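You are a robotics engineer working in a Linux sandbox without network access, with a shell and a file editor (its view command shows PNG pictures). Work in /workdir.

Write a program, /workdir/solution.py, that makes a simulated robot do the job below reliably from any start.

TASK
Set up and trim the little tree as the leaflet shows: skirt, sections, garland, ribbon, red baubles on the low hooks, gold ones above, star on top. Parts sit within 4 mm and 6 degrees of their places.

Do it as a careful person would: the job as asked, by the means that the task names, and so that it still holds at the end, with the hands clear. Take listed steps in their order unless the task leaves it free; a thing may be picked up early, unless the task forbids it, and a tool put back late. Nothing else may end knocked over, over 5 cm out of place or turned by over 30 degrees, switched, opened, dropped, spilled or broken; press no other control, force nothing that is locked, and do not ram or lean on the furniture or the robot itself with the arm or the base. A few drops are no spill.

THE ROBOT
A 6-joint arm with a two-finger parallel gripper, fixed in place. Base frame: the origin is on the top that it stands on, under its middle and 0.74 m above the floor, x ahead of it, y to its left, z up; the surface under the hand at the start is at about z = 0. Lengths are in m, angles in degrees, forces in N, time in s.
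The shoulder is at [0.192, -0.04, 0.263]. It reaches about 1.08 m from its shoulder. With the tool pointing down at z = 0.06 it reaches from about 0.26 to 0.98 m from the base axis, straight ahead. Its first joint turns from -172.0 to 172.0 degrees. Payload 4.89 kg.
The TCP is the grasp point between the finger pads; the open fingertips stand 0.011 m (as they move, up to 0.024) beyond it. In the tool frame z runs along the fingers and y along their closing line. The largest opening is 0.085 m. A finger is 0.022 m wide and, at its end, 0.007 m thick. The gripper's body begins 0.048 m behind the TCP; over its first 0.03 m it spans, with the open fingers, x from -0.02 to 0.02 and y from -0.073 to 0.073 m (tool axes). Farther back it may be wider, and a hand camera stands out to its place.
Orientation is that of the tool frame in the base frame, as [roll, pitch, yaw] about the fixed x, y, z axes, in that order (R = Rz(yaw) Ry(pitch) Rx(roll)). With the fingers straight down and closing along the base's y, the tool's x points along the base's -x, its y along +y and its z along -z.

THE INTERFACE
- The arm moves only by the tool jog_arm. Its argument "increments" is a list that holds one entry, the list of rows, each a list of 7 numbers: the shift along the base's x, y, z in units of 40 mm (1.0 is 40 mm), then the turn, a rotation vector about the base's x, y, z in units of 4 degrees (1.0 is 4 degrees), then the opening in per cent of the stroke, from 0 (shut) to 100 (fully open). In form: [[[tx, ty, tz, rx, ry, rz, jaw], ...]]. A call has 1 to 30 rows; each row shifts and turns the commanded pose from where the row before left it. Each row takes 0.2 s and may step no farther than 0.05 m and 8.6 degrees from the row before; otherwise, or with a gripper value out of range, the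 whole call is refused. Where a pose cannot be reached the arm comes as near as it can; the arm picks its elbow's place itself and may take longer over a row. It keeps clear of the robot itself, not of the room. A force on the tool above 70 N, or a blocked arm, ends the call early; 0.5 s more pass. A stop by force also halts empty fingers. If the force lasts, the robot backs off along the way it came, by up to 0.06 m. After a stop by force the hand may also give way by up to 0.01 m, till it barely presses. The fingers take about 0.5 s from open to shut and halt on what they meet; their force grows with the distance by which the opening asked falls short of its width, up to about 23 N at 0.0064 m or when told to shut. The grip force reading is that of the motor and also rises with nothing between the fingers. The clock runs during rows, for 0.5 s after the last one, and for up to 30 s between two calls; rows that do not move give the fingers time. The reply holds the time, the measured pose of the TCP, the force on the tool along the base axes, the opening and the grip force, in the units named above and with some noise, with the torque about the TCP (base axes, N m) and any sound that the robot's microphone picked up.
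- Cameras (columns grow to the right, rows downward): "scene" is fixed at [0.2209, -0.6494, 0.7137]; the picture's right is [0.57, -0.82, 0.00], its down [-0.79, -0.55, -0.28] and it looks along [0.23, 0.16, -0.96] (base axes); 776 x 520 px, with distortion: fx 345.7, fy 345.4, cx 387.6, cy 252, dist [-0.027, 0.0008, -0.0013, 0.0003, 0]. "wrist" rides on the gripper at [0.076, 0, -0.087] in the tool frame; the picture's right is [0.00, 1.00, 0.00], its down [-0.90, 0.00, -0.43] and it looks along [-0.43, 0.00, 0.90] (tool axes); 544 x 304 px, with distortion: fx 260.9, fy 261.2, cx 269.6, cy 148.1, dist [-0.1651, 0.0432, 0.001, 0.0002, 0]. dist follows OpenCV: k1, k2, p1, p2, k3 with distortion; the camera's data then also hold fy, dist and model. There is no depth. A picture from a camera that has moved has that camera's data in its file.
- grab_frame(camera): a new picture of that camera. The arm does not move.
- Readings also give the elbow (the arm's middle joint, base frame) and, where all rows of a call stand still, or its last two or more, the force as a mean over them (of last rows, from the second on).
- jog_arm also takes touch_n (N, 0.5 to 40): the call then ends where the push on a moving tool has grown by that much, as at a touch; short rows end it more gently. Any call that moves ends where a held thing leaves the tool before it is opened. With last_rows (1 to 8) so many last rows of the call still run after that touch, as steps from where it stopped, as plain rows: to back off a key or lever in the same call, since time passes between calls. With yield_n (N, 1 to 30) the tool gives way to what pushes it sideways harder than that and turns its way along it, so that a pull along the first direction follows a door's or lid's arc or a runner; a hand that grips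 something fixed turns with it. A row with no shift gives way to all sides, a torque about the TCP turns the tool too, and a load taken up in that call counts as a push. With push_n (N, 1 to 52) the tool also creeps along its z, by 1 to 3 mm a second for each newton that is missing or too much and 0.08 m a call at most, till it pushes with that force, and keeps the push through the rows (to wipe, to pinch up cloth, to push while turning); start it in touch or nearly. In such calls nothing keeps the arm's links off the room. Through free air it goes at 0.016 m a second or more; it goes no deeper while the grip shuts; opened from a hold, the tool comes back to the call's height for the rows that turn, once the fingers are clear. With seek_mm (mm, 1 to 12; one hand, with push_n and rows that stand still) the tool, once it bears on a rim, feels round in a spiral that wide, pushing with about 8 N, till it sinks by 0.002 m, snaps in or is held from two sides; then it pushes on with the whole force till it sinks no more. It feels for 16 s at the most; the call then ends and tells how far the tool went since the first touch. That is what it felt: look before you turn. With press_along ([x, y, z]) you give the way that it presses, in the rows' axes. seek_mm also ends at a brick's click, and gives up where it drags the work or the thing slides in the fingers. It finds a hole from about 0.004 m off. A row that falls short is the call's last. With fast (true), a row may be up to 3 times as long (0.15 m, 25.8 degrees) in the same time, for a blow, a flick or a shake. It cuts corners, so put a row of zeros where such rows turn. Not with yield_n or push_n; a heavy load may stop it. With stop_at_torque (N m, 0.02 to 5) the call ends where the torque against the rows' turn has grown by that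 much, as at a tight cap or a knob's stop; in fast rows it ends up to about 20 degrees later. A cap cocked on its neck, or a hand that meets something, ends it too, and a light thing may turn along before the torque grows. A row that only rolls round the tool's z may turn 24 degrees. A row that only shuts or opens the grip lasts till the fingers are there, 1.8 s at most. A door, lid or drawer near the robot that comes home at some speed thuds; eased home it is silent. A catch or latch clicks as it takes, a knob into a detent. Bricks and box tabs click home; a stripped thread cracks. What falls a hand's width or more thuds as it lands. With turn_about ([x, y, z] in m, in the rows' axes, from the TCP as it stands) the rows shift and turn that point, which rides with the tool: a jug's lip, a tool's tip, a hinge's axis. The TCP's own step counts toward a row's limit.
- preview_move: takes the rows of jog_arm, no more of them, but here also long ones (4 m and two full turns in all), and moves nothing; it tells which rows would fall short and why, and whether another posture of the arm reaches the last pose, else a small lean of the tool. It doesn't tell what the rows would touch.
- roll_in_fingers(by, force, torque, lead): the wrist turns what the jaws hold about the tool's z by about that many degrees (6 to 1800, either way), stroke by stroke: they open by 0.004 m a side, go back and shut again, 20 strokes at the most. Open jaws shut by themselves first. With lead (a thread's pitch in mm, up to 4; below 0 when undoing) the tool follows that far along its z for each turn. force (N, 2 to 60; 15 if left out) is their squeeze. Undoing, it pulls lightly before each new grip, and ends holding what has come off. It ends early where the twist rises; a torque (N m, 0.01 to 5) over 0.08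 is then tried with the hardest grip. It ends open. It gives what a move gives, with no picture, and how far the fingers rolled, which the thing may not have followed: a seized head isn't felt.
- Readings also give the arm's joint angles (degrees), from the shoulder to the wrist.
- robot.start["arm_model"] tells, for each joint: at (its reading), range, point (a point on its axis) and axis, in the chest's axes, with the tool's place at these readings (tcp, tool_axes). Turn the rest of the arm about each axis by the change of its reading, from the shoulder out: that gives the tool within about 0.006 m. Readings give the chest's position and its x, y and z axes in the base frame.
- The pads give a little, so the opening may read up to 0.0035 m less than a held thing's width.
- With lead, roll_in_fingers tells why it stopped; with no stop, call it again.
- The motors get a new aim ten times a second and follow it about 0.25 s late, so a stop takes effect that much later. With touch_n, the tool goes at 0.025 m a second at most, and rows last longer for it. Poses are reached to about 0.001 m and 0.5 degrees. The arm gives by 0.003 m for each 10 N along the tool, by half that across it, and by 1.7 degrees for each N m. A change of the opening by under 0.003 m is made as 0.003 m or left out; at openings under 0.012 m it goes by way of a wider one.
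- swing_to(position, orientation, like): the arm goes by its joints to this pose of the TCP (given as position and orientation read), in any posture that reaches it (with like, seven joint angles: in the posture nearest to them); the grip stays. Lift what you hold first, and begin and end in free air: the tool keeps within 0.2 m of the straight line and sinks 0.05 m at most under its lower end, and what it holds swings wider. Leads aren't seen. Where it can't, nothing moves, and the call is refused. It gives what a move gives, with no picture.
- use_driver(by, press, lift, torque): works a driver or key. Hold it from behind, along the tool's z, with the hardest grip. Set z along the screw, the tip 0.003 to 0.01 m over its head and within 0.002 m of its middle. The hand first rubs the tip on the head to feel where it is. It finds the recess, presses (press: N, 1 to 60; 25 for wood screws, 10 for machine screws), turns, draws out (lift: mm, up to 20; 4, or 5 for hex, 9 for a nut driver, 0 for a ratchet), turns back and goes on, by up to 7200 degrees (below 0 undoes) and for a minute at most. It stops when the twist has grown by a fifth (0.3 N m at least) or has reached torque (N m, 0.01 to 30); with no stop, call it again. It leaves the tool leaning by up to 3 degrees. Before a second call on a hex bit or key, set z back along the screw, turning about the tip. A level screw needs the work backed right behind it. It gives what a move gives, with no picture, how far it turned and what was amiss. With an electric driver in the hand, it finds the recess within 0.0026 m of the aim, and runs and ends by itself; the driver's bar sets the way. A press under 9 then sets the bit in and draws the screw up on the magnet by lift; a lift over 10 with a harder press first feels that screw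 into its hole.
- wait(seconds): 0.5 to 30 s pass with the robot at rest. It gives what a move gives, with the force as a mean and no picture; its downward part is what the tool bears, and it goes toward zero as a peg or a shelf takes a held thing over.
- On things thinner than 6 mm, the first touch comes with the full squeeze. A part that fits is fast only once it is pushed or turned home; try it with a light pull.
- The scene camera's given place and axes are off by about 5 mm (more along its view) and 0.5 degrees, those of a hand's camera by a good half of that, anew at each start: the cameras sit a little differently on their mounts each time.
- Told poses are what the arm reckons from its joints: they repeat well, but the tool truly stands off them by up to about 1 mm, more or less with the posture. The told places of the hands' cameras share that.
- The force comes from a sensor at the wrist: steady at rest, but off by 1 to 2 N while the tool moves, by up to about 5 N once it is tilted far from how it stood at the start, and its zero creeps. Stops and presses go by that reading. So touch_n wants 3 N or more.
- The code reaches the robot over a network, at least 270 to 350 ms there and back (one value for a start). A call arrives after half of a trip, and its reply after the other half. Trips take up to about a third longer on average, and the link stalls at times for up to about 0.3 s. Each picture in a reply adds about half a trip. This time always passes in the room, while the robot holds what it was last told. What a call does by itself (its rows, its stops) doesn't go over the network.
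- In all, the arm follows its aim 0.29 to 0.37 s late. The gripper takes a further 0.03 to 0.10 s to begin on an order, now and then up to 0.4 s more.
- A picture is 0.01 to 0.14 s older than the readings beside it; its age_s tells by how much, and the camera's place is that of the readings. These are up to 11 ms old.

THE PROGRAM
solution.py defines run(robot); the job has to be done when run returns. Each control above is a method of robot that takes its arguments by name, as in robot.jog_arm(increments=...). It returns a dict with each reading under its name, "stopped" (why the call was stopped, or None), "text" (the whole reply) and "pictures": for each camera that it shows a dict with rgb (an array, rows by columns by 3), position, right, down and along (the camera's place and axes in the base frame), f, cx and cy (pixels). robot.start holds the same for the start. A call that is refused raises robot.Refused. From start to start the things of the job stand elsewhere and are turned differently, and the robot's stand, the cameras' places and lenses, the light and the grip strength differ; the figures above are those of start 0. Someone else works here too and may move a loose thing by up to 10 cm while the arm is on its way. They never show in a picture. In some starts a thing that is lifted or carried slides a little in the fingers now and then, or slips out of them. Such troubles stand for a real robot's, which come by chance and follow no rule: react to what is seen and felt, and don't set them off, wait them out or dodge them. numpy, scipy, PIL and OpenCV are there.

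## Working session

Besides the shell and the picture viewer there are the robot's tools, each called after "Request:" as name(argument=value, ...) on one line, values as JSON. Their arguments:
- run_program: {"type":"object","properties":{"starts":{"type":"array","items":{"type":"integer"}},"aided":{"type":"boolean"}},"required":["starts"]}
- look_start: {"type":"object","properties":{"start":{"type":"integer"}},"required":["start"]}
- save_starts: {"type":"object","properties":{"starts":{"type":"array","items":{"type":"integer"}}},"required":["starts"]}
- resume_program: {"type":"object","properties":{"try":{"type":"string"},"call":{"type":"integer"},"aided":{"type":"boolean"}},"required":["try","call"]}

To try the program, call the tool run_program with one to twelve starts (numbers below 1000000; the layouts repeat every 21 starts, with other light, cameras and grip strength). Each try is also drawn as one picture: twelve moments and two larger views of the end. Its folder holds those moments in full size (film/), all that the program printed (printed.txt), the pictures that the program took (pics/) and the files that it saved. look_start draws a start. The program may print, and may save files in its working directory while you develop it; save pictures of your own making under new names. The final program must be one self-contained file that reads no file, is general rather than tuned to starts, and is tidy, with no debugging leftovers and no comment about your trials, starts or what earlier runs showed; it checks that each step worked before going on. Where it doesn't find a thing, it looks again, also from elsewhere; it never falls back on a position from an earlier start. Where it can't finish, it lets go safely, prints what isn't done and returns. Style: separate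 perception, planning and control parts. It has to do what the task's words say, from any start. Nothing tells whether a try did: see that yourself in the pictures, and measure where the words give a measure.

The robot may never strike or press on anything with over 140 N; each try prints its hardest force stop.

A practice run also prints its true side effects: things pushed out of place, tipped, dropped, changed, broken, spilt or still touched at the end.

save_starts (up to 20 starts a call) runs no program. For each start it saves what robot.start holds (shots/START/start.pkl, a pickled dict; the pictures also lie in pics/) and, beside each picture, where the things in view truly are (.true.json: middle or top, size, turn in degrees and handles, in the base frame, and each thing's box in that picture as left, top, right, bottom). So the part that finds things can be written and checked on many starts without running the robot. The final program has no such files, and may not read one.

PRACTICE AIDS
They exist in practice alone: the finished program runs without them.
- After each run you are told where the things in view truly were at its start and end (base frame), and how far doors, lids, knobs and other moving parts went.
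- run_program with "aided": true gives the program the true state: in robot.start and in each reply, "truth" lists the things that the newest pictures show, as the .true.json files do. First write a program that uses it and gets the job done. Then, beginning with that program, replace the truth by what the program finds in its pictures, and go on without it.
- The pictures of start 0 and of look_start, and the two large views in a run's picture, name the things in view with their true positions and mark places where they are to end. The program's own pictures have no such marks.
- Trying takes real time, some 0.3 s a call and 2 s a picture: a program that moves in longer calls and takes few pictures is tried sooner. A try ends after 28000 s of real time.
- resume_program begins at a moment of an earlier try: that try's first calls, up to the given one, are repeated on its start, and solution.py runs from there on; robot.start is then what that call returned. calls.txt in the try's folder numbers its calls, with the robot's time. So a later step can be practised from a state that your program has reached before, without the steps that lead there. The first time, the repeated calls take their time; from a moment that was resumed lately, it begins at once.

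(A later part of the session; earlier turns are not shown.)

```bash
cd /workdir && wc -l src/*.py && cat src/00_head.py src/10_geom.py src/20_view.py
```

```text
    18 src/00_head.py
   255 src/10_geom.py
   229 src/20_view.py
    79 src/22_outlines.py
   198 src/24_find.py
    37 src/26_leaflet.py
   150 src/28_scene.py
   309 src/30_plan.py
   290 src/35_grips.py
    96 src/40_arm.py
   279 src/50_worker.py
   239 src/55_job.py
  2179 total
"""Sets up and trims the little tree in the leaflet's order.

The file has four parts: the geometry of the robot and the kit, perception (wrist camera),
planning (reach and clearance) and control (the arm and the steps of the job).
Lengths are in metres and angles in degrees, in the base frame unless stated otherwise.
"""
from collections import Counter
from contextlib import suppress
from copy import copy
from dataclasses import dataclass, field, replace
from functools import cache, reduce
from itertools import compress, islice, product

import cv2
import numpy as np
from scipy import ndimage
from scipy.spatial.transform import Rotation, Slerp


# ======================================================================================
# Geometry
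# ======================================================================================

UP = np.array([0.0, 0.0, 1.0])


def heading(angle):
    """Level unit vector(s) at this angle from the x axis."""
    a = np.radians(angle)
    return np.stack([np.cos(a), np.sin(a), np.zeros_like(a)], -1)


def bearing(v):
    return float(np.degrees(np.arctan2(v[1], v[0])))


def wrap(angle, period=360.0):
    return (angle + period / 2) % period - period / 2


def unit(v):
    return v / np.linalg.norm(v, axis=-1, keepdims=True)


def spin(angle):
    """Rotation about the vertical."""
    return np.column_stack([heading(angle), heading(angle + 90), UP])


def turn(vector):
    """Rotation given as a vector in degrees."""
    return Rotation.from_rotvec(vector, degrees=True).as_matrix()


@dataclass(frozen=True)
class Frame:
    """A rigid placement. A part's frame has its origin at its foot and z along its axis."""
    p: np.ndarray
    R: np.ndarray = field(default_factory=lambda: np.eye(3))

    def __call__(self, points):
        return np.asarray(points, float) @ self.R.T + self.p

    def __matmul__(self, other):
        return Frame(self(other.p), self.R @ other.R)

    def inverse(self):
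        return Frame(-self.R.T @ self.p, self.R.T)

    def shifted(self, by):
        return Frame(self.p + by, self.R)

    def raised(self, by):
        return self.shifted(by * UP)

    def backed(self, by):
        return self.shifted(-by * self.R[:, 2])

    @property
    def yaw(self):
        return bearing(self.R[:, 0])

    @property
    def tilt(self):
        return float(np.degrees(np.arccos(np.clip(self.R[2, 2], -1, 1))))

    @property
    def on_table(self):
        return self.tilt < 0.1 and abs(self.p[2]) < 2e-4


def upright(p, yaw=0.0):
    return Frame(np.array(p, float), spin(yaw))


def turned(R):
    return Frame(np.zeros(3), R)


def stacked(frames):
    return np.array([f.p for f in frames]), np.array([f.R for f in frames])


def all_round(count):
    """Directions spread evenly over the sphere."""
    k = np.arange(count)
    z = 1 - (2 * k + 1) / count
    return np.sqrt(1 - z * z)[:, None] * heading(137.5 * k) + z[:, None] * UP


def hand_turns(yaw, lean, roll):
    return Rotation.from_euler("ZYX", np.stack([yaw, lean, roll + 180.0], -1), degrees=True).as_matrix()


def hand_pose(p, yaw, lean=0.0, roll=0.0):
    """The hand with its camera towards yaw. It leans to the camera's side if lean > 0; roll is about its x."""
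    return Frame(np.array(p, float), hand_turns(yaw, lean, roll))


def hand_angles(pose):
    """Yaw, lean and roll as hand_pose takes them."""
    lean = float(np.degrees(np.arcsin(np.clip(-pose.R[2, 0], -1, 1))))
    rest = hand_pose(pose.p, pose.yaw, lean).R.T @ pose.R
    return pose.yaw, lean, float(np.degrees(np.arctan2(rest[2, 1], rest[1, 1])))


# --- The robot ---

SHOULDER = np.array([0.06, 0.0, 0.263])          # on the first joint's axis
UPPER_ARM, FOREARM, WRIST_OFFSET, WRIST_LINK, TOOL_LENGTH = 0.425, 0.392, 0.134, 0.1, 0.242
JOINT_LOW = np.array([-154.0, -94.0, 10.0, -64.0, 18.0, -177.0])
JOINT_HIGH = np.array([64.0, 109.0, 160.0, 269.0, 150.0, 177.0])
MAST = np.array([-0.0875, -0.1667])
PLATE = upright([0.013, -0.04, 0.0845]), np.array([0.1395, 0.177, 0.0185])       # that the arm stands on: middle and half size
COLUMN = np.array([[*SHOULDER[:2], z, 0.075] for z in (0.12, 0.17, 0.22, 0.28)])
STROKE, EMPTY_GAP = 0.085, 0.0008
CAMERA_AT = np.array([0.076, 0.0, -0.087])       # in the tool frame
CAMERA_LOOKS = np.array([-0.43, 0.0, 0.903])
CAMERA_SLANT = 25.5
WORK_LOW, WORK_HIGH = np.array([-0.1, -1.15]), np.array([0.7, 0.25])     # the part of the table top that is searched


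def fingertip(gap):
    """How far the fingertips stand beyond the TCP at this opening."""
    return float(np.sqrt(0.057 ** 2 - (gap / 2 - 0.0052) ** 2) - 0.0327)


def finger_blocks(gap):
    """The corners, in the tool frame, of blocks that cover what the wrist camera sees of the fingers."""
    g, tip = gap / 2, fingertip(gap)
    pad = [(x, g + y, tip - z) for x in (-0.011, 0.011) for y, z in ((0, 0), (0.007, 0), (0, 0.038), (0.014, 0.038), (0.013, 0.012))]
    knuckle = [(x, g + y, tip - z) for x in (-0.019, 0.019) for y, z in ((0.001, 0.038), (0.013, 0.036), (0.001, 0.052), (0.013, 0.052))]
    knuckle += [(x, y, -0.062) for x in (-0.019, 0.019) for y in (0.007, 0.02)]
    lever = [(x, y, z) for x in (-0.014, 0.014) for y, z in ((g + 0.007, tip - 0.037), (g + 0.029, tip - 0.041), (0.07, -0.066 - 0.25 * g), (g + 0.007, -0.07))]
    return [np.array(block) * [1, side, 1] for block in (pad, knuckle, lever) for side in (-1, 1)]


# --- The kit ---

@dataclass(frozen=True)
class Kind:
    """outline: strokes (r0, z0, r1, z1, half thickness) revolved about the part's axis."""
    outline: tuple
    seat: float = 0.0          # height of its foot on the finished tree
    sleeve: float = 0.0        # how far it slides on to the part below
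    middle: float = 0.0        # height of its middle
    period: float = 0.0        # the turn about its axis after which it looks the same; 0 if round
    hook: float = 0.0          # radius of the hooks' notches

    @property
    def radius(self):
        return max(max(r0, r1) + thick for r0, _, r1, _, thick in self.outline)


KINDS = {
    "stand": Kind(((0.048, 0.004, 0.015, 0.018, 0.004), (0, 0.02, 0, 0.06, 0.0095), (0, 0.06, 0, 0.088, 0.0063))),
    "skirt": Kind(((0.082, 0.002, 0.018, 0.024, 0.003), (0.014, 0.026, 0.014, 0.041, 0.003)), 0.001, 0.07, 0.012),
    "large": Kind(((0.012, 0.045, 0.104, 0.008, 0.007), (0, 0.005, 0, 0.064, 0.0097),
                   (0, 0.06, 0, 0.092, 0.0063)), 0.0705, 0.025, 0.02, 90.0, 0.120),
    "garland": Kind(((0.064, 0.005, 0.064, 0.005, 0.005),), 0.104, 0.0, 0.005),
    "middle": Kind(((0.012, 0.039, 0.079, 0.008, 0.007), (0, 0.005, 0, 0.058, 0.0097),
                    (0, 0.06, 0, 0.086, 0.0063)), 0.1447, 0.025, 0.02, 90.0, 0.095),
    "ribbon": Kind(((0.050, 0.001, 0.044, 0.017, 0.0015),), 0.174, 0.0, 0.009),
    "small": Kind(((0.008, 0.05, 0.052, 0.008, 0.007), (0, 0.005, 0, 0.099, 0.005)), 0.2125, 0.025, 0.02, 360 / 13),
    "red": Kind(((0, 0.014, 0, 0.014, 0.014),), middle=0.014, period=180.0),
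    "gold": Kind(((0, 0.014, 0, 0.014, 0.014),), middle=0.014, period=180.0),
    "star": Kind(((0, 0.009, 0, 0.02, 0.009), (0, 0.03, 0, 0.06, 0.006)), 0.294, 0.022, 0.048, 180.0),
}
SECTIONS, RINGS, BAUBLES = ("large", "middle", "small"), ("garland", "ribbon"), ("red", "gold")
TRINKETS = BAUBLES + ("star",)
TIER = {"red": "large", "gold": "middle"}
HOOK_NOTCH_Z, HOOK_TIP_OUT, HOOK_TIP_Z = 0.0042, 0.014, 0.0145
BALL_RADIUS, LOOP_Z, LOOP_RADIUS = 0.014, 0.044, 0.011
BAUBLE_LYING = Frame(BALL_RADIUS * UP, turn([104, 0, 0])) @ Frame(-BALL_RADIUS * UP)
RIBBON_SLOPE = 22.0
RIBBON_INVERTED = Frame(0.018 * UP, turn([180, 0, 0]))
RING_RIM = {"garland": (0.069, 0.003), "ribbon": (0.0489, 0.007)}      # radius and height at which a fingertip can push it
STAR_CENTRE, STAR_RADIUS = 0.048, 0.030
STAR_LYING = Frame(np.array([0.0, 0.0, 0.009]), turn([94, 0, 0]))
TRAY_HALF = np.array([0.12, 0.048, 0.005])
POCKETS = [np.array([x, y, 0.006]) for y in (-0.023, 0.023) for x in (-0.092, -0.046, 0.0, 0.046)]      # red, then gold
TRAY_STAR = np.array([0.096, 0.0, 0.010])
LEAFLET_WIDTH, LEAFLET_HEIGHT, LEAFLET_LEAN = 0.42, 0.31, 30.0


@dataclass(eq=False)
class Part:
    name: str
    kind: str
    frame: Frame = None        # None while it is not known where it is
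    seat: Frame = None         # its place in the tray's frame, while it is there
    hook: int = None           # the hook that it hangs on
    fitted: bool = False
    astray: bool = False       # it may be some way off its frame, and lie in any way

    @property
    def shape(self):
        return KINDS[self.kind]

    @property
    def middle(self):
        return self.frame(self.shape.middle * UP)


def free_pockets(baubles):
    return [pocket for pocket in POCKETS if not any(np.allclose(part.seat.p, pocket) for part in baubles)]


@cache
def part_extras(kind):
    """Spheres round those features of a part that are not round about its axis."""
    shape = KINDS[kind]
    if shape.hook:
        wire = ((-0.008, 0.007), (0, HOOK_NOTCH_Z), (HOOK_TIP_OUT / 2, 0.0094), (HOOK_TIP_OUT, HOOK_TIP_Z))
        return [(*((shape.hook + out) * heading(a) + z * UP), 0.003) for a in (0, 90, 180, 270) for out, z in wire]
    if kind in BAUBLES:
        return [(LOOP_RADIUS * np.cos(a), 0, LOOP_Z + LOOP_RADIUS * np.sin(a), 0.002) for a in np.arange(8) * np.pi / 4]
    if kind == "star":
        return [(r * np.sin(a), 0, STAR_CENTRE + r * np.cos(a), thick)
                for a in np.arange(5) * 2 * np.pi / 5 for r, thick in ((0.028, 0.002), (0.017, 0.005))]
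    return []


@cache
def part_spheres(kind):
    """Spheres in a part's own frame that cover it."""
    spheres = []
    for (r0, z0, r1, z1, thick), t in product(KINDS[kind].outline, (0.0, 0.5, 1.0)):
        r, z = r0 + t * (r1 - r0), z0 + t * (z1 - z0)
        spheres += [(*(r * heading(a) + z * UP), thick) for a in np.linspace(0, 360, 1 + int(r * 200), False)]
    return np.array(spheres + part_extras(kind))


class Relief:
    """The height of whatever is uppermost on the table."""
    CELL = 0.003

    def __init__(self, parts, tray):
        axes = [np.arange(low, high, self.CELL) for low, high in zip(WORK_LOW, WORK_HIGH)]
        points = np.stack(np.meshgrid(*axes, 0.0, indexing="ij"), -1)[:, :, 0]
        self.top = np.zeros(points.shape[:2])
        if tray is not None:
            self.top[np.all(np.abs(tray.inverse()(points)) < TRAY_HALF, -1)] = 2 * TRAY_HALF[2]
        for part in parts:
            r = np.linalg.norm((points - part.frame.p)[..., :2], axis=-1)
            for r0, z0, r1, z1, thick in part.shape.outline:
                t = np.clip((r - r0) / (r1 - r0), 0, 1) if r1 != r0 else 1.0
                height = (part.frame.p[2] + z0 + t * (z1 - z0) + thick) * (np.abs(r - r0 - t * (r1 - r0)) < thick + 0.002)
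                self.top = np.maximum(self.top, height)

    def __call__(self, points):
        cells = np.clip(np.round((points[..., :2] - WORK_LOW) / self.CELL).astype(int), 0, np.subtract(self.top.shape, 1))
        return self.top[cells[..., 0], cells[..., 1]]


# ======================================================================================
# Perception
# ======================================================================================

DARK, LIGHT, RED, GOLD = range(4)        # the colour cues of a picture


@dataclass
class Camera:
    """What is known of the wrist camera beyond its data: how it sits on its mount, and its colour cast."""
    mount: Frame = Frame(np.zeros(3))
    white: np.ndarray = None


@dataclass(frozen=True)
class Outline:
    """Points of a thing, in its own frame, at which pictures show an edge or a wire."""
    points: np.ndarray
    tangents: np.ndarray
    inward: np.ndarray     # towards the coloured side; zero where that is on the tangent's left
    blunt: np.ndarray      # sine of half the angle between the faces that meet there
    radius: np.ndarray     # of the rounded body about the point
    cue: np.ndarray
    wire: np.ndarray       # true where the body is seen as one thin line

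    def __add__(self, other):
        return Outline(*map(np.concatenate, zip(vars(self).values(), vars(other).values())))

    def __getitem__(self, which):
        return Outline(*(column[which] for column in vars(self).values()))

    def moved(self, frame):
        return replace(self, points=frame(self.points), tangents=self.tangents @ frame.R.T, inward=self.inward @ frame.R.T)


def edge(points, tangents, cue, radius=0.0, inward=np.zeros(3), blunt=0.0, wire=False):
    points, tangents, inward = np.broadcast_arrays(np.asarray(points, float), unit(np.asarray(tangents, float)), inward)
    inward = unit(inward - np.sum(inward * tangents, 1, keepdims=True) * tangents) if inward.any() else inward
    return Outline(points, tangents, inward, *(np.full(len(points), v) for v in (blunt, radius, cue, wire)))


def line(a, b, count, cue, **options):
    return edge(np.linspace(a, b, 2 * count + 1)[1::2], np.subtract(b, a), cue, **options)


def circle(r, z, count, cue, inward=(0.0, 0.0), **options):
    """A level circle; inward is given as radius and height."""
    around = np.linspace(0, 360, count, endpoint=False)
    return edge(r * heading(around) + z * UP, heading(around + 90), cue,
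                inward=inward[0] * heading(around) + inward[1] * UP, **options)


def both_sides(outline):
    return outline + replace(outline, tangents=-outline.tangents)


def ball(centre, radius, count, cue):
    return edge([centre], all_round(count), cue, radius)


def around(outline, count):
    """An outline repeated evenly about the vertical."""
    return reduce(Outline.__add__, [outline.moved(turned(spin(360 * k / count))) for k in range(count)])


class View:
    """One picture of the wrist camera."""
    CONTRAST = 0.1         # of a cue across an edge that counts as seen

    def __init__(self, picture, hand, gap, camera):
        self.data, self.hand, self.gap, self.camera = picture, hand, gap, camera
        self.told = Frame(np.array(picture["position"], float),
                          np.column_stack([picture[axis] for axis in ("right", "down", "along")]))
        self.rgb = cv2.GaussianBlur(picture["rgb"].astype(np.float32), (0, 0), 0.6)
        if camera.white is None:
            camera.white = self.table_colour()
        r, g, b = np.moveaxis(self.rgb / camera.white.astype(np.float32), 2, 0)
        light = 0.5 * np.log(r + 60)
        gold = 1.4 * (np.minimum(1.5 * g - 0.5 * r, 2.2 * r - 1.2 * g) - b - 3) / (g + b + 45)
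        self.cues = np.stack([-light, light, (r - g) / (r + g + 30), np.maximum(gold, -0.05)])
        self.cues[:, self.finger_mask(gap)] = np.nan

    @property
    def eye(self):
        return self.told @ self.camera.mount

    def table_colour(self):
        """The hue of the pale, unclipped pixels, most of which show the table."""
        pixels = self.rgb.reshape(-1, 3)
        pale = pixels[(pixels.min(1) > 0.6 * pixels.max(1)) & (pixels.max(1) < 248) & (pixels.min(1) > 90)]
        return np.median(pale / pale.mean(1, keepdims=True), 0) if len(pale) > 500 else np.ones(3)

    def finger_mask(self, gap):
        mask = np.zeros(self.rgb.shape[:2], np.uint8)
        for corners in finger_blocks(gap):
            points = (self.eye.inverse() @ self.hand)(corners)
            cv2.fillConvexPoly(mask, cv2.convexHull(np.round(self.pixels(points)).astype(np.int32)), 1)
        return cv2.dilate(mask, np.ones((3, 3), np.uint8)) > 0

    def without(self, parts):
        """The same view with the balls of these baubles blanked out."""
        mask = np.zeros(self.rgb.shape[:2], np.uint8)
        for part in parts:
            points = self.eye.inverse()(part.middle + (BALL_RADIUS + 0.002) * all_round(60))
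            if points[:, 2].min() > 0.02:
                cv2.fillConvexPoly(mask, cv2.convexHull(np.round(self.pixels(points)).astype(np.int32)), 1)
        view = copy(self)
        view.cues = np.where(mask, np.nan, self.cues)
        return view

    def pixels(self, points):
        """Where points, given in the camera's frame, appear."""
        data = self.data
        k1, k2, p1, p2, k3 = data.get("dist", np.zeros(5))
        depth = np.maximum(points[..., 2], 1e-3)
        x, y = points[..., 0] / depth, points[..., 1] / depth
        r2 = np.minimum(x * x + y * y, 3.0)
        scale = 1 + r2 * (k1 + r2 * (k2 + r2 * k3))
        u = x * scale + 2 * p1 * x * y + p2 * (r2 + 2 * x * x)
        v = y * scale + 2 * p2 * x * y + p1 * (r2 + 2 * y * y)
        return np.stack([data["f"] * u + data["cx"], data.get("fy", data["f"]) * v + data["cy"]], -1)

    def rays(self, pixels):
        """The directions, in the base frame, in which these pixels look."""
        points = np.column_stack([np.zeros((len(pixels), 2)), np.ones(len(pixels))])
        for _ in range(20):
            points[:, :2] += (pixels - self.pixels(points)) / self.data["f"]
        return unit(points) @ self.eye.R.T

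    def sample(self, cue, pixels):
        """Cue values at these pixels; NaN outside the picture and on the fingers."""
        where = [np.broadcast_to(cue, pixels.shape[:-1]), pixels[..., 1], pixels[..., 0]]
        return ndimage.map_coordinates(self.cues, where, order=1, cval=np.nan)

    def contour(self, outline, p, R):
        """For placements in the camera's frame: the contour's points, their pixels, and the outward pixels per metre."""
        back = np.swapaxes(R, -1, -2)
        points = outline.points @ back + p[..., None, :]
        out = np.cross(outline.tangents @ back, points)
        out /= np.linalg.norm(out, axis=-1, keepdims=True) + 1e-12
        facing = np.sum(out * (outline.inward @ back), -1)
        out[facing > 0] *= -1
        points = points + out * np.where(outline.wire, 0, outline.radius)[:, None]
        pixels = self.pixels(points)
        outward = (self.pixels(points + 1e-4 * out) - pixels) / 1e-4 + 1e-9
        pixels[np.abs(facing) < outline.blunt] = -1e4
        return points, pixels, outward

    def contrast(self, outline, pixels, outward, span, shifts=np.zeros(1)):
        """How well the picture shows each point, compared across span pixels, at these shifts outwards."""
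        normals = unit(outward)[..., None, :]
        centres = pixels[..., None, :] + shifts[:, None] * normals
        half_width = (np.linalg.norm(outward, axis=-1) * outline.radius * outline.wire)[..., None]
        across = (half_width + np.asarray(span)[..., None])[..., None] * normals
        inner, outer = (self.sample(outline.cue[:, None], centres + side * across) for side in (-1, 1))
        if not outline.wire.any():
            return inner - outer
        ridge = self.sample(outline.cue[:, None], centres) - np.maximum(inner, outer)
        return np.where(outline.wire[:, None], ridge / np.clip(half_width / 2.5, 0.3, 1), inner - outer)

    def scores(self, outline, p, R, slack):
        """For many placements that may be off by slack: the summed likeness of the points in view, and their number."""
        eye = self.eye
        _, pixels, outward = self.contour(outline, (p - eye.p) @ eye.R, eye.R.T @ R)
        contrast = self.contrast(outline, pixels, outward, 1.5 + slack * np.linalg.norm(outward, axis=-1))[..., 0]
        return np.nansum(np.clip(contrast / (2 * self.CONTRAST), -0.5, 1), -1), np.isfinite(contrast).sum(-1)

    def edges(self, outline, frame, reach):
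        """Seeks each point's edge across the contour of a thing placed in the camera's frame, within reach pixels."""
        points, pixels, outward = self.contour(outline, frame.p, frame.R)
        shifts = np.arange(-1.5 * reach - 1, 1.5 * reach + 1.1, 0.5)
        contrast = self.contrast(outline, pixels, outward, 1.5, shifts)
        in_view = np.isfinite(contrast[:, np.abs(shifts) <= 1.5]).all(1)
        before, peak, after = contrast[:, :-2], contrast[:, 1:-1], contrast[:, 2:]
        merit = np.where((peak > before) & (peak >= after), peak, 0) * np.exp(-0.5 * (shifts[1:-1] / reach) ** 2)
        best = np.arange(len(points)), merit.argmax(1)
        found = in_view & (merit[best] > 0)
        before, peak, after = before[best][found], peak[best][found], after[best][found]
        shift = shifts[1:-1][best[1]][found] + 0.25 * (after - before) / (2 * peak - before - after)
        normals = unit(outward[found])
        return Edges(frame.inverse()(points[found]), pixels[found] + shift[:, None] * normals, normals,
                     np.tanh(np.maximum(peak / self.CONTRAST - 0.3, 0) / 1.5),
                     (np.eye(4)[outline.cue] * ~outline.wire[:, None])[found], int(in_view.sum()))


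@dataclass(frozen=True)
class Edges:
    points: np.ndarray     # in the thing's frame
    pixels: np.ndarray     # where their edges were found
    normals: np.ndarray
    weights: np.ndarray
    bleeds: np.ndarray     # marks the cue whose bleeding across edges shifts them
    sought: int


def adjust(sightings, placements, doubt, reach, start=0.0):
    """Fits outlines to pictures.

    sightings are pairs of view and outline; placements(x) gives the frame of each in its camera.
    doubt tells how far each unknown may be from zero. Returns the unknowns, and for each sighting
    how many points were found in their places and how many were in view.
    """
    n, bleeding = len(doubt), 0.5
    x = np.append(start / doubt, np.zeros(4))

    def misses(x):
        return np.concatenate([np.sum((view.pixels(frame(e.points)) - e.pixels) * e.normals, 1) + e.bleeds @ x[n:] * bleeding
                               for (view, _), frame, e in zip(sightings, placements(x[:n] * doubt), edges)])

    for reach in np.append(np.geomspace(max(reach, 1.5), 1.5, 4), 1.5):
        edges = [view.edges(outline, frame, reach) for (view, outline), frame in zip(sightings, placements(x[:n] * doubt))]
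        miss, strength = misses(x), np.concatenate([e.weights for e in edges])
        slope = np.column_stack([(misses(x + 0.01 * axis) - miss) / 0.01 for axis in np.eye(len(x))])
        step = np.zeros(len(x))
        for scale in np.geomspace(reach, reach / 3, 5):
            weight = 2 * strength / (1 + ((miss + slope @ step) / scale) ** 2) ** 2
            normal = slope.T @ (weight[:, None] * slope) + np.eye(len(x))
            step = -np.linalg.solve(normal, slope.T @ (weight * miss) + x)
        x = x + step
    hits = np.split(strength * (np.abs(miss + slope @ step) < 1.2), np.cumsum([len(e.weights) for e in edges])[:-1])
    counts = np.array([(hit.sum(), e.sought) for hit, e in zip(hits, edges)])
    return x[:n] * doubt, counts


def nudge(x):
    """A small displacement: three shifts and three turns."""
    return Frame(np.array(x[:3], float), turn(x[3:]))
```

```bash
cd /workdir && cat src/22_outlines.py src/24_find.py
```

```text
def hook_outline(shape):
    notch = np.array([shape.hook, 0, HOOK_NOTCH_Z])
    ends = notch + [-0.012, 0, 0.0042], np.array([shape.hook + HOOK_TIP_OUT, 0, HOOK_TIP_Z])
    return line(ends[0], notch, 5, GOLD, radius=0.0013, wire=True) + line(notch, ends[1], 7, GOLD, radius=0.0013, wire=True)


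def loop_outline():
    loop = circle(LOOP_RADIUS, 0.0, 32, GOLD, radius=0.0008, wire=True).moved(Frame(LOOP_Z * UP, turn([90, 0, 0])))
    return loop[loop.points[:, 2] > 0.035]


def star_outline():
    """Five points with a ridge on either face, on a sleeve."""
    tip, corner, bulge = np.array([STAR_RADIUS, 0, 0]), 0.0143 * heading(36.0), 0.006 * UP
    point = line(tip, corner, 4, GOLD, inward=-tip, blunt=0.45) + line(tip, bulge, 4, GOLD, inward=-tip, blunt=0.85)
    point += point.moved(turned(turn([180, 0, 0])))
    upright_star = Frame(STAR_CENTRE * UP, turn([0, -90, 0]) @ turn([90, 0, 0]))
    sleeve = both_sides(line(0.002 * UP, 0.021 * UP, 5, GOLD, radius=0.009)) + circle(0.009, 0.0, 16, GOLD, (-1, 1), blunt=0.707)
    return around(point, 5).moved(upright_star) + sleeve


def tray_sides():
    """The tray's four sides, each with its upper and lower edge."""
    corners = TRAY_HALF * np.array([(1, 1, 1), (-1, 1, 1), (-1, -1, 1), (1, -1, 1), (1, 1, 1)])
    sides = [line(a + level * UP, b + level * UP, int(np.linalg.norm(b - a) / 0.014), GOLD,
                  inward=-unit((a + b) * [1, 1, 0]) - np.sign(level) * UP, blunt=0.707)
             for a, b in zip(corners, corners[1:]) for level in (-TRAY_HALF[2], TRAY_HALF[2])]
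    return reduce(Outline.__add__, sides)


@cache
def outline_of(kind):
    """The outline by which a thing is measured."""
    if kind == "stand":
        return circle(0.0518, 0.005, 60, DARK, (-1, 0))
    if kind == "skirt":
        return (circle(0.064, 0.0115, 60, DARK, (-1, -0.3), blunt=0.2) + circle(0.0852, 0.003, 40, RED, (-1, 0.4), blunt=0.2)
                + circle(0.0115, 0.044, 20, DARK, (-1, 0)))
    if kind == "garland":
        return both_sides(circle(0.064, 0.005, 47, RED, radius=0.0043))
    if kind == "ribbon":
        return (circle(0.0507, 0.0003, 50, GOLD, (-0.37, 0.93), radius=0.0009)
                + circle(0.0441, 0.0174, 50, GOLD, (0.37, -0.93), radius=0.0009))
    if kind == "small":
        tip = np.array([0.0537, 0, 0.0095])
        return around(edge([tip], heading(np.array([55.0, 90, 125])), DARK, 0.0061)
                      + both_sides(line(tip, tip - [0.002, 0, 0], 2, DARK, radius=0.0044)), 13)
    if kind in SECTIONS:
        return around(hook_outline(KINDS[kind]), 4)
    if kind in BAUBLES:
        return ball_outline(kind) + loop_outline()
    return star_outline()


def ball_outline(kind, count=40):
    return ball(BALL_RADIUS * UP, 0.97 * BALL_RADIUS, count, RED if kind == "red" else GOLD)


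def tray_outline(baubles):
    """The tray with these baubles in their pockets and the other pockets empty."""
    empty = circle(0.0096, 0.0096 - POCKETS[0][2], 16, DARK, (-1, 0))
    return reduce(Outline.__add__, [empty.moved(Frame(pocket)) for pocket in free_pockets(baubles)]
                  + [bulk_of(part.kind).moved(part.seat) for part in baubles], tray_sides())


@cache
def bulk_of(kind):
    """A rougher outline by which a thing is sought."""
    if kind in SECTIONS:
        return circle({"large": 0.098, "middle": 0.074, "small": 0.047}[kind], 0.012, 37, DARK, (-1, 0))
    if kind == "garland":
        return circle(0.064, 0.005, 31, RED, radius=0.005, wire=True)
    if kind == "ribbon":
        return circle(0.048, 0.009, 31, GOLD, radius=0.006, wire=True)
    if kind in BAUBLES:
        return ball_outline(kind, 16)
    return (tray_sides() if kind == "tray" else outline_of(kind))[::2]


@dataclass(frozen=True)
class Fix:
    """Where a thing was measured, and how well."""
    frame: Frame
    hits: float            # points of its outline found in their places
    sought: float          # points in view

    @property
    def share(self):
        return self.hits / max(self.sought, 1)


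def best_of(fixes):
    return max(fixes, key=lambda fix: fix.hits / (fix.sought + 20), default=None)


def doubts(x, y, z, about_x, about_y, about_z):
    """How far a placement may be off: shifts in millimetres and turns in degrees."""
    return np.maximum([x / 1000, y / 1000, z / 1000, about_x, about_y, about_z], 1e-6)


def likeness(views, outline, p, R, slack):
    """For many placements, how like the outline the pictures are there (1 at most)."""
    total, seen = np.zeros(len(p)), np.zeros(len(p))
    for view in views:
        pixels = view.pixels(view.eye.inverse()(p))
        near = np.flatnonzero(np.all(np.abs(pixels / view.rgb.shape[1::-1] - 0.5) < 0.75, 1))
        for chunk in np.array_split(near, 1 + len(near) // 2000):
            score, count = view.scores(outline, p[chunk], R[chunk], slack)
            total[chunk] += score
            seen[chunk] += count
    return total / (seen + 0.25 * len(outline.points))


def measure(views, outline, guess, doubt, pivot=None, draws=400):
    """Fits an outline near a guess that may be off by doubt, along and about the axes of the pivot."""
    pivot = pivot or guess
    local = pivot.inverse() @ guess
    trials = np.random.default_rng(0).normal(size=(draws, 6))
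    turns = turn(trials[:, 3:] * doubt[3:])
    merit = likeness(views, outline, pivot(trials[:, :3] * doubt[:3] + turns @ local.p), pivot.R @ turns @ local.R, 0.001)
    merit -= 0.004 * np.sum(trials ** 2, 1)
    fixes = []
    for start in [np.zeros(6), *trials[np.argsort(-merit)[:3]] * doubt]:
        x, counts = adjust([(view, outline) for view in views],
                           lambda x: [view.eye.inverse() @ pivot @ nudge(x) @ local for view in views], doubt, 4, start)
        hits, sought = counts.sum(0)
        fixes.append((hits - 0.5 * np.sum((x / doubt) ** 2), Fix(pivot @ nudge(x) @ local, hits, sought)))
    return max(fixes, key=lambda item: item[0])[1]


def table_grid(centre, radius, step):
    """Points at the height of the centre."""
    axis = np.arange(-radius, radius + step / 2, step)
    offsets = np.stack(np.meshgrid(axis, axis, 0.0), -1).reshape(-1, 3)
    points = centre + offsets[np.linalg.norm(offsets, axis=1) <= radius]
    return points[np.all((points[:, :2] > WORK_LOW) & (points[:, :2] < WORK_HIGH), 1)]


def placements(points, frames):
    """Each of the frames set at each of the points."""
    p, R = stacked(frames)
    return (points[None] + p[:, None]).reshape(-1, 3), np.repeat(R, len(points), 0)


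def peaks(views, outline, p, R, slack, count):
    """Those of many placements, apart from each other, at which the pictures are most like an outline."""
    merit, found = likeness(views, outline, p, R, slack), []
    while len(found) < count and merit.max(initial=0) > 0.15:
        k = merit.argmax()
        found.append(Frame(p[k], R[k]))
        merit[(np.linalg.norm(p - p[k], axis=1) < 4 * slack) & (np.sum(R * R[k], (1, 2)) > 2.5)] = 0
    return found


def best_turn(views, outline, frame, angles, radius):
    """The turn about its own axis, and the shift across it, at which a thing looks most like the pictures."""
    p, R = placements(table_grid(np.zeros(3), radius, 0.0025), [turned(spin(angle)) for angle in angles])
    return (peaks(views, outline, frame(p), frame.R @ R, 0.001, 1) + [frame])[0]


def find_tray(views, outline, centre, radius):
    fixes, poses = [], [turned(spin(yaw)) for yaw in range(0, 180, 10)]
    for frame in peaks(views, bulk_of("tray"), *placements(table_grid(centre, radius, 0.012), poses), 0.012, 3):
        frame = measure(views, bulk_of("tray"), frame, doubts(4, 4, 0, 0, 0, 5), draws=100).frame
        fixes.append(measure(views, outline, best_turn(views, outline, frame, (0, 180), 0.005), doubts(2, 2, 0, 0, 0, 2), draws=100))
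    return best_of(fixes)


def close_in(views, kind, frame, loose):
    """Measures a round part that has been roughly found. If loose, its height and tilt are in doubt too."""
    outline, period = outline_of(kind), KINDS[kind].period
    frame = measure(views, bulk_of(kind), frame, doubts(4, 4, 5 * loose, 5 * loose, 5 * loose, 0), draws=100 + 300 * loose).frame
    if period:
        frame = best_turn(views, outline, frame, np.arange(0, period, 1.5), 0.0125)
    return measure(views, outline, frame, doubts(2, 2, 3 * loose, 3 * loose, 3 * loose, 2 * bool(period)), draws=100 + 300 * loose)


def find_level(views, kind, points):
    """The best match for a round part that stands level on one of these points."""
    frames = peaks(views, bulk_of(kind), *placements(points, [turned(np.eye(3))]), 0.006, 4)
    return best_of([close_in(views, kind, frame, False) for frame in frames])


def find_propped(views, kind, points, relief):
    """The best match for a round part that lies on other things, tilted so that its middle is as low as it can be."""
    body, middle = part_spheres(kind), KINDS[kind].middle * UP
    tilts = turn([np.zeros(3)] + [tilt * heading(way) for tilt in (4, 9, 15, 22, 29, 36) for way in range(0, 360, 20)])
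    heights = []
    for R in tilts:
        offsets = (body[:, :3] - middle) @ R.T
        heights.append((relief(points[:, None] + offsets) + body[:, 3] - offsets[:, 2]).max(1))
    R = tilts[np.argmin(heights, 0)]
    p = points + np.min(heights, 0)[:, None] * UP - R @ middle
    return best_of([close_in(views, kind, frame, True) for frame in peaks(views, bulk_of(kind), p, R, 0.007, 4)])


def coloured_points(views, cue, points, lowest, relief):
    """Those points above the given ones, from lowest to just over the relief, that show a colour wherever they are in view."""
    points = (points + np.arange(lowest, 0.26, 0.007)[:, None, None] * UP).reshape(-1, 3)
    points = points[points[:, 2] < relief(points) + lowest + 0.012]
    values = np.array([view.sample(cue, view.pixels(view.eye.inverse()(points))) for view in views])
    return points[np.any(values > 0.08, 0) & (np.sum(values < 0.03, 0) <= np.sum(values > 0.08, 0))]


def find_star(views, points, relief):
    """The best match for the star, lying or standing."""
    outline, centre = outline_of("star"), STAR_CENTRE * UP
    frames, fixes = [], []
    for rest, turns, count in ((STAR_LYING, 360, 8), (upright(np.zeros(3)), 180, 3)):
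        poses = [turned(spin(yaw)) @ rest.shifted(-rest(centre)) for yaw in range(0, turns, 12)]
        spots = coloured_points(views, GOLD, points, rest(centre)[2], relief)
        frames += peaks(views, bulk_of("star"), *placements(spots, poses), 0.003, count)
    for frame in frames:
        for doubt in (doubts(3, 3, 3, 10, 10, 6), doubts(1, 1, 1.5, 4, 4, 2)):
            fix = measure(views, outline, frame, doubt, Frame(frame(centre)))
            frame = fix.frame
        fixes.append(fix)
    return best_of(fixes)


def find_ball(views, kind, points, relief):
    """The best match for a bauble's ball, whichever way its loop points."""
    outline = ball_outline(kind)
    points = coloured_points(views, outline.cue[0], points, BALL_RADIUS, relief)
    frames = peaks(views, bulk_of(kind), *placements(points, [Frame(-BALL_RADIUS * UP)]), 0.004, 5)
    return best_of([measure(views, outline, frame, doubts(3, 3, 4, 0, 0, 0), draws=150) for frame in frames])


def find_loop(views, centre):
    """How the bauble whose ball is at this point is turned."""
    axes = all_round(3000)
    axes = axes[centre[2] + 0.04 * axes[:, 2] > -0.003]
    across = unit(np.cross(axes, UP))
    R = np.concatenate([np.stack([across, np.cross(axes, across), axes], -1) @ spin(angle) for angle in range(0, 180, 12)])
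    frames = peaks(views, loop_outline(), centre - BALL_RADIUS * R[:, :, 2], R, 0.001, 6)
    return best_of([measure(views, loop_outline(), f, doubts(0.5, 0.5, 0.5, 3, 3, 8), Frame(centre, f.R)) for f in frames])


def support(views, outline, frame):
    """How well the pictures bear out an outline in a given place."""
    _, counts = adjust([(view, outline) for view in views], lambda _: [view.eye.inverse() @ frame for view in views], np.ones(0), 1.5)
    return Fix(frame, *counts.sum(0))


def measure_held(view, kind, held, wider=1.0):
    """Where a part sits in the hand, given where it sat. It can slide and turn only as the pads allow."""
    part, closing = view.hand @ held, view.hand.R[:, 1]
    across = unit(np.cross(closing, part.R[:, 2]))
    pivot = Frame(view.hand([0, 0, fingertip(view.gap) - 0.005]), np.column_stack([across, closing, np.cross(across, closing)]))
    if kind in BAUBLES:
        pivot, doubt = Frame(part(BALL_RADIUS * UP), pivot.R), doubts(1.4, 0.4, 1.4, 4, 4, 3)
    else:
        doubt = doubts(1.5, 0.7, 1.5, 2, 5, 2) if kind in RINGS else doubts(1.5, 0.5, 1.5, 0.7, 3, 0.7 if kind == "star" else 3)
    fix = measure([view], outline_of(kind), part, doubt * [wider, 1, wider, 1, wider, 1], pivot, int(400 * wider ** 2))
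    return replace(fix, frame=view.hand.inverse() @ fix.frame)


def measure_hanging(view, kind, hung):
    """How a bauble hangs on its hook. It can lean to either side of the wire and hardly any other way."""
    return measure([view], outline_of(kind), hung, doubts(3, 1.2, 1, 1, 3, 3), hung.raised(BALL_RADIUS))


def measure_lean(view, kind, hung):
    """How far a hanging bauble leans to the side, seen from outside the tree; 0 if its loop cannot be made out."""
    outline = ball_outline(kind) if kind == "red" else ball(BALL_RADIUS * UP, BALL_RADIUS, 40, LIGHT)
    frame = measure([view], outline, hung, doubts(3, 2, 2, 0, 0, 0)).frame
    fix = measure([view], loop_outline(), frame, doubts(0, 1.5, 1.5, 2, 5, 4), frame.raised(BALL_RADIUS))
    return float(np.degrees(np.arcsin((hung.inverse() @ fix.frame).R[0, 2]))) * (fix.share > 0.15)


def measure_section(views, kind, frame):
    """A section on the tree, where it is free to turn."""
    outline = outline_of(kind)
    guess = best_turn(views, outline, frame, np.arange(-45, 45, 0.75), 0.0)
    return max((measure(views, outline, start, doubts(1.5, 1.5, 0.7, 0, 0, 1.5)) for start in (frame, guess)), key=lambda fix: fix.hits)
```

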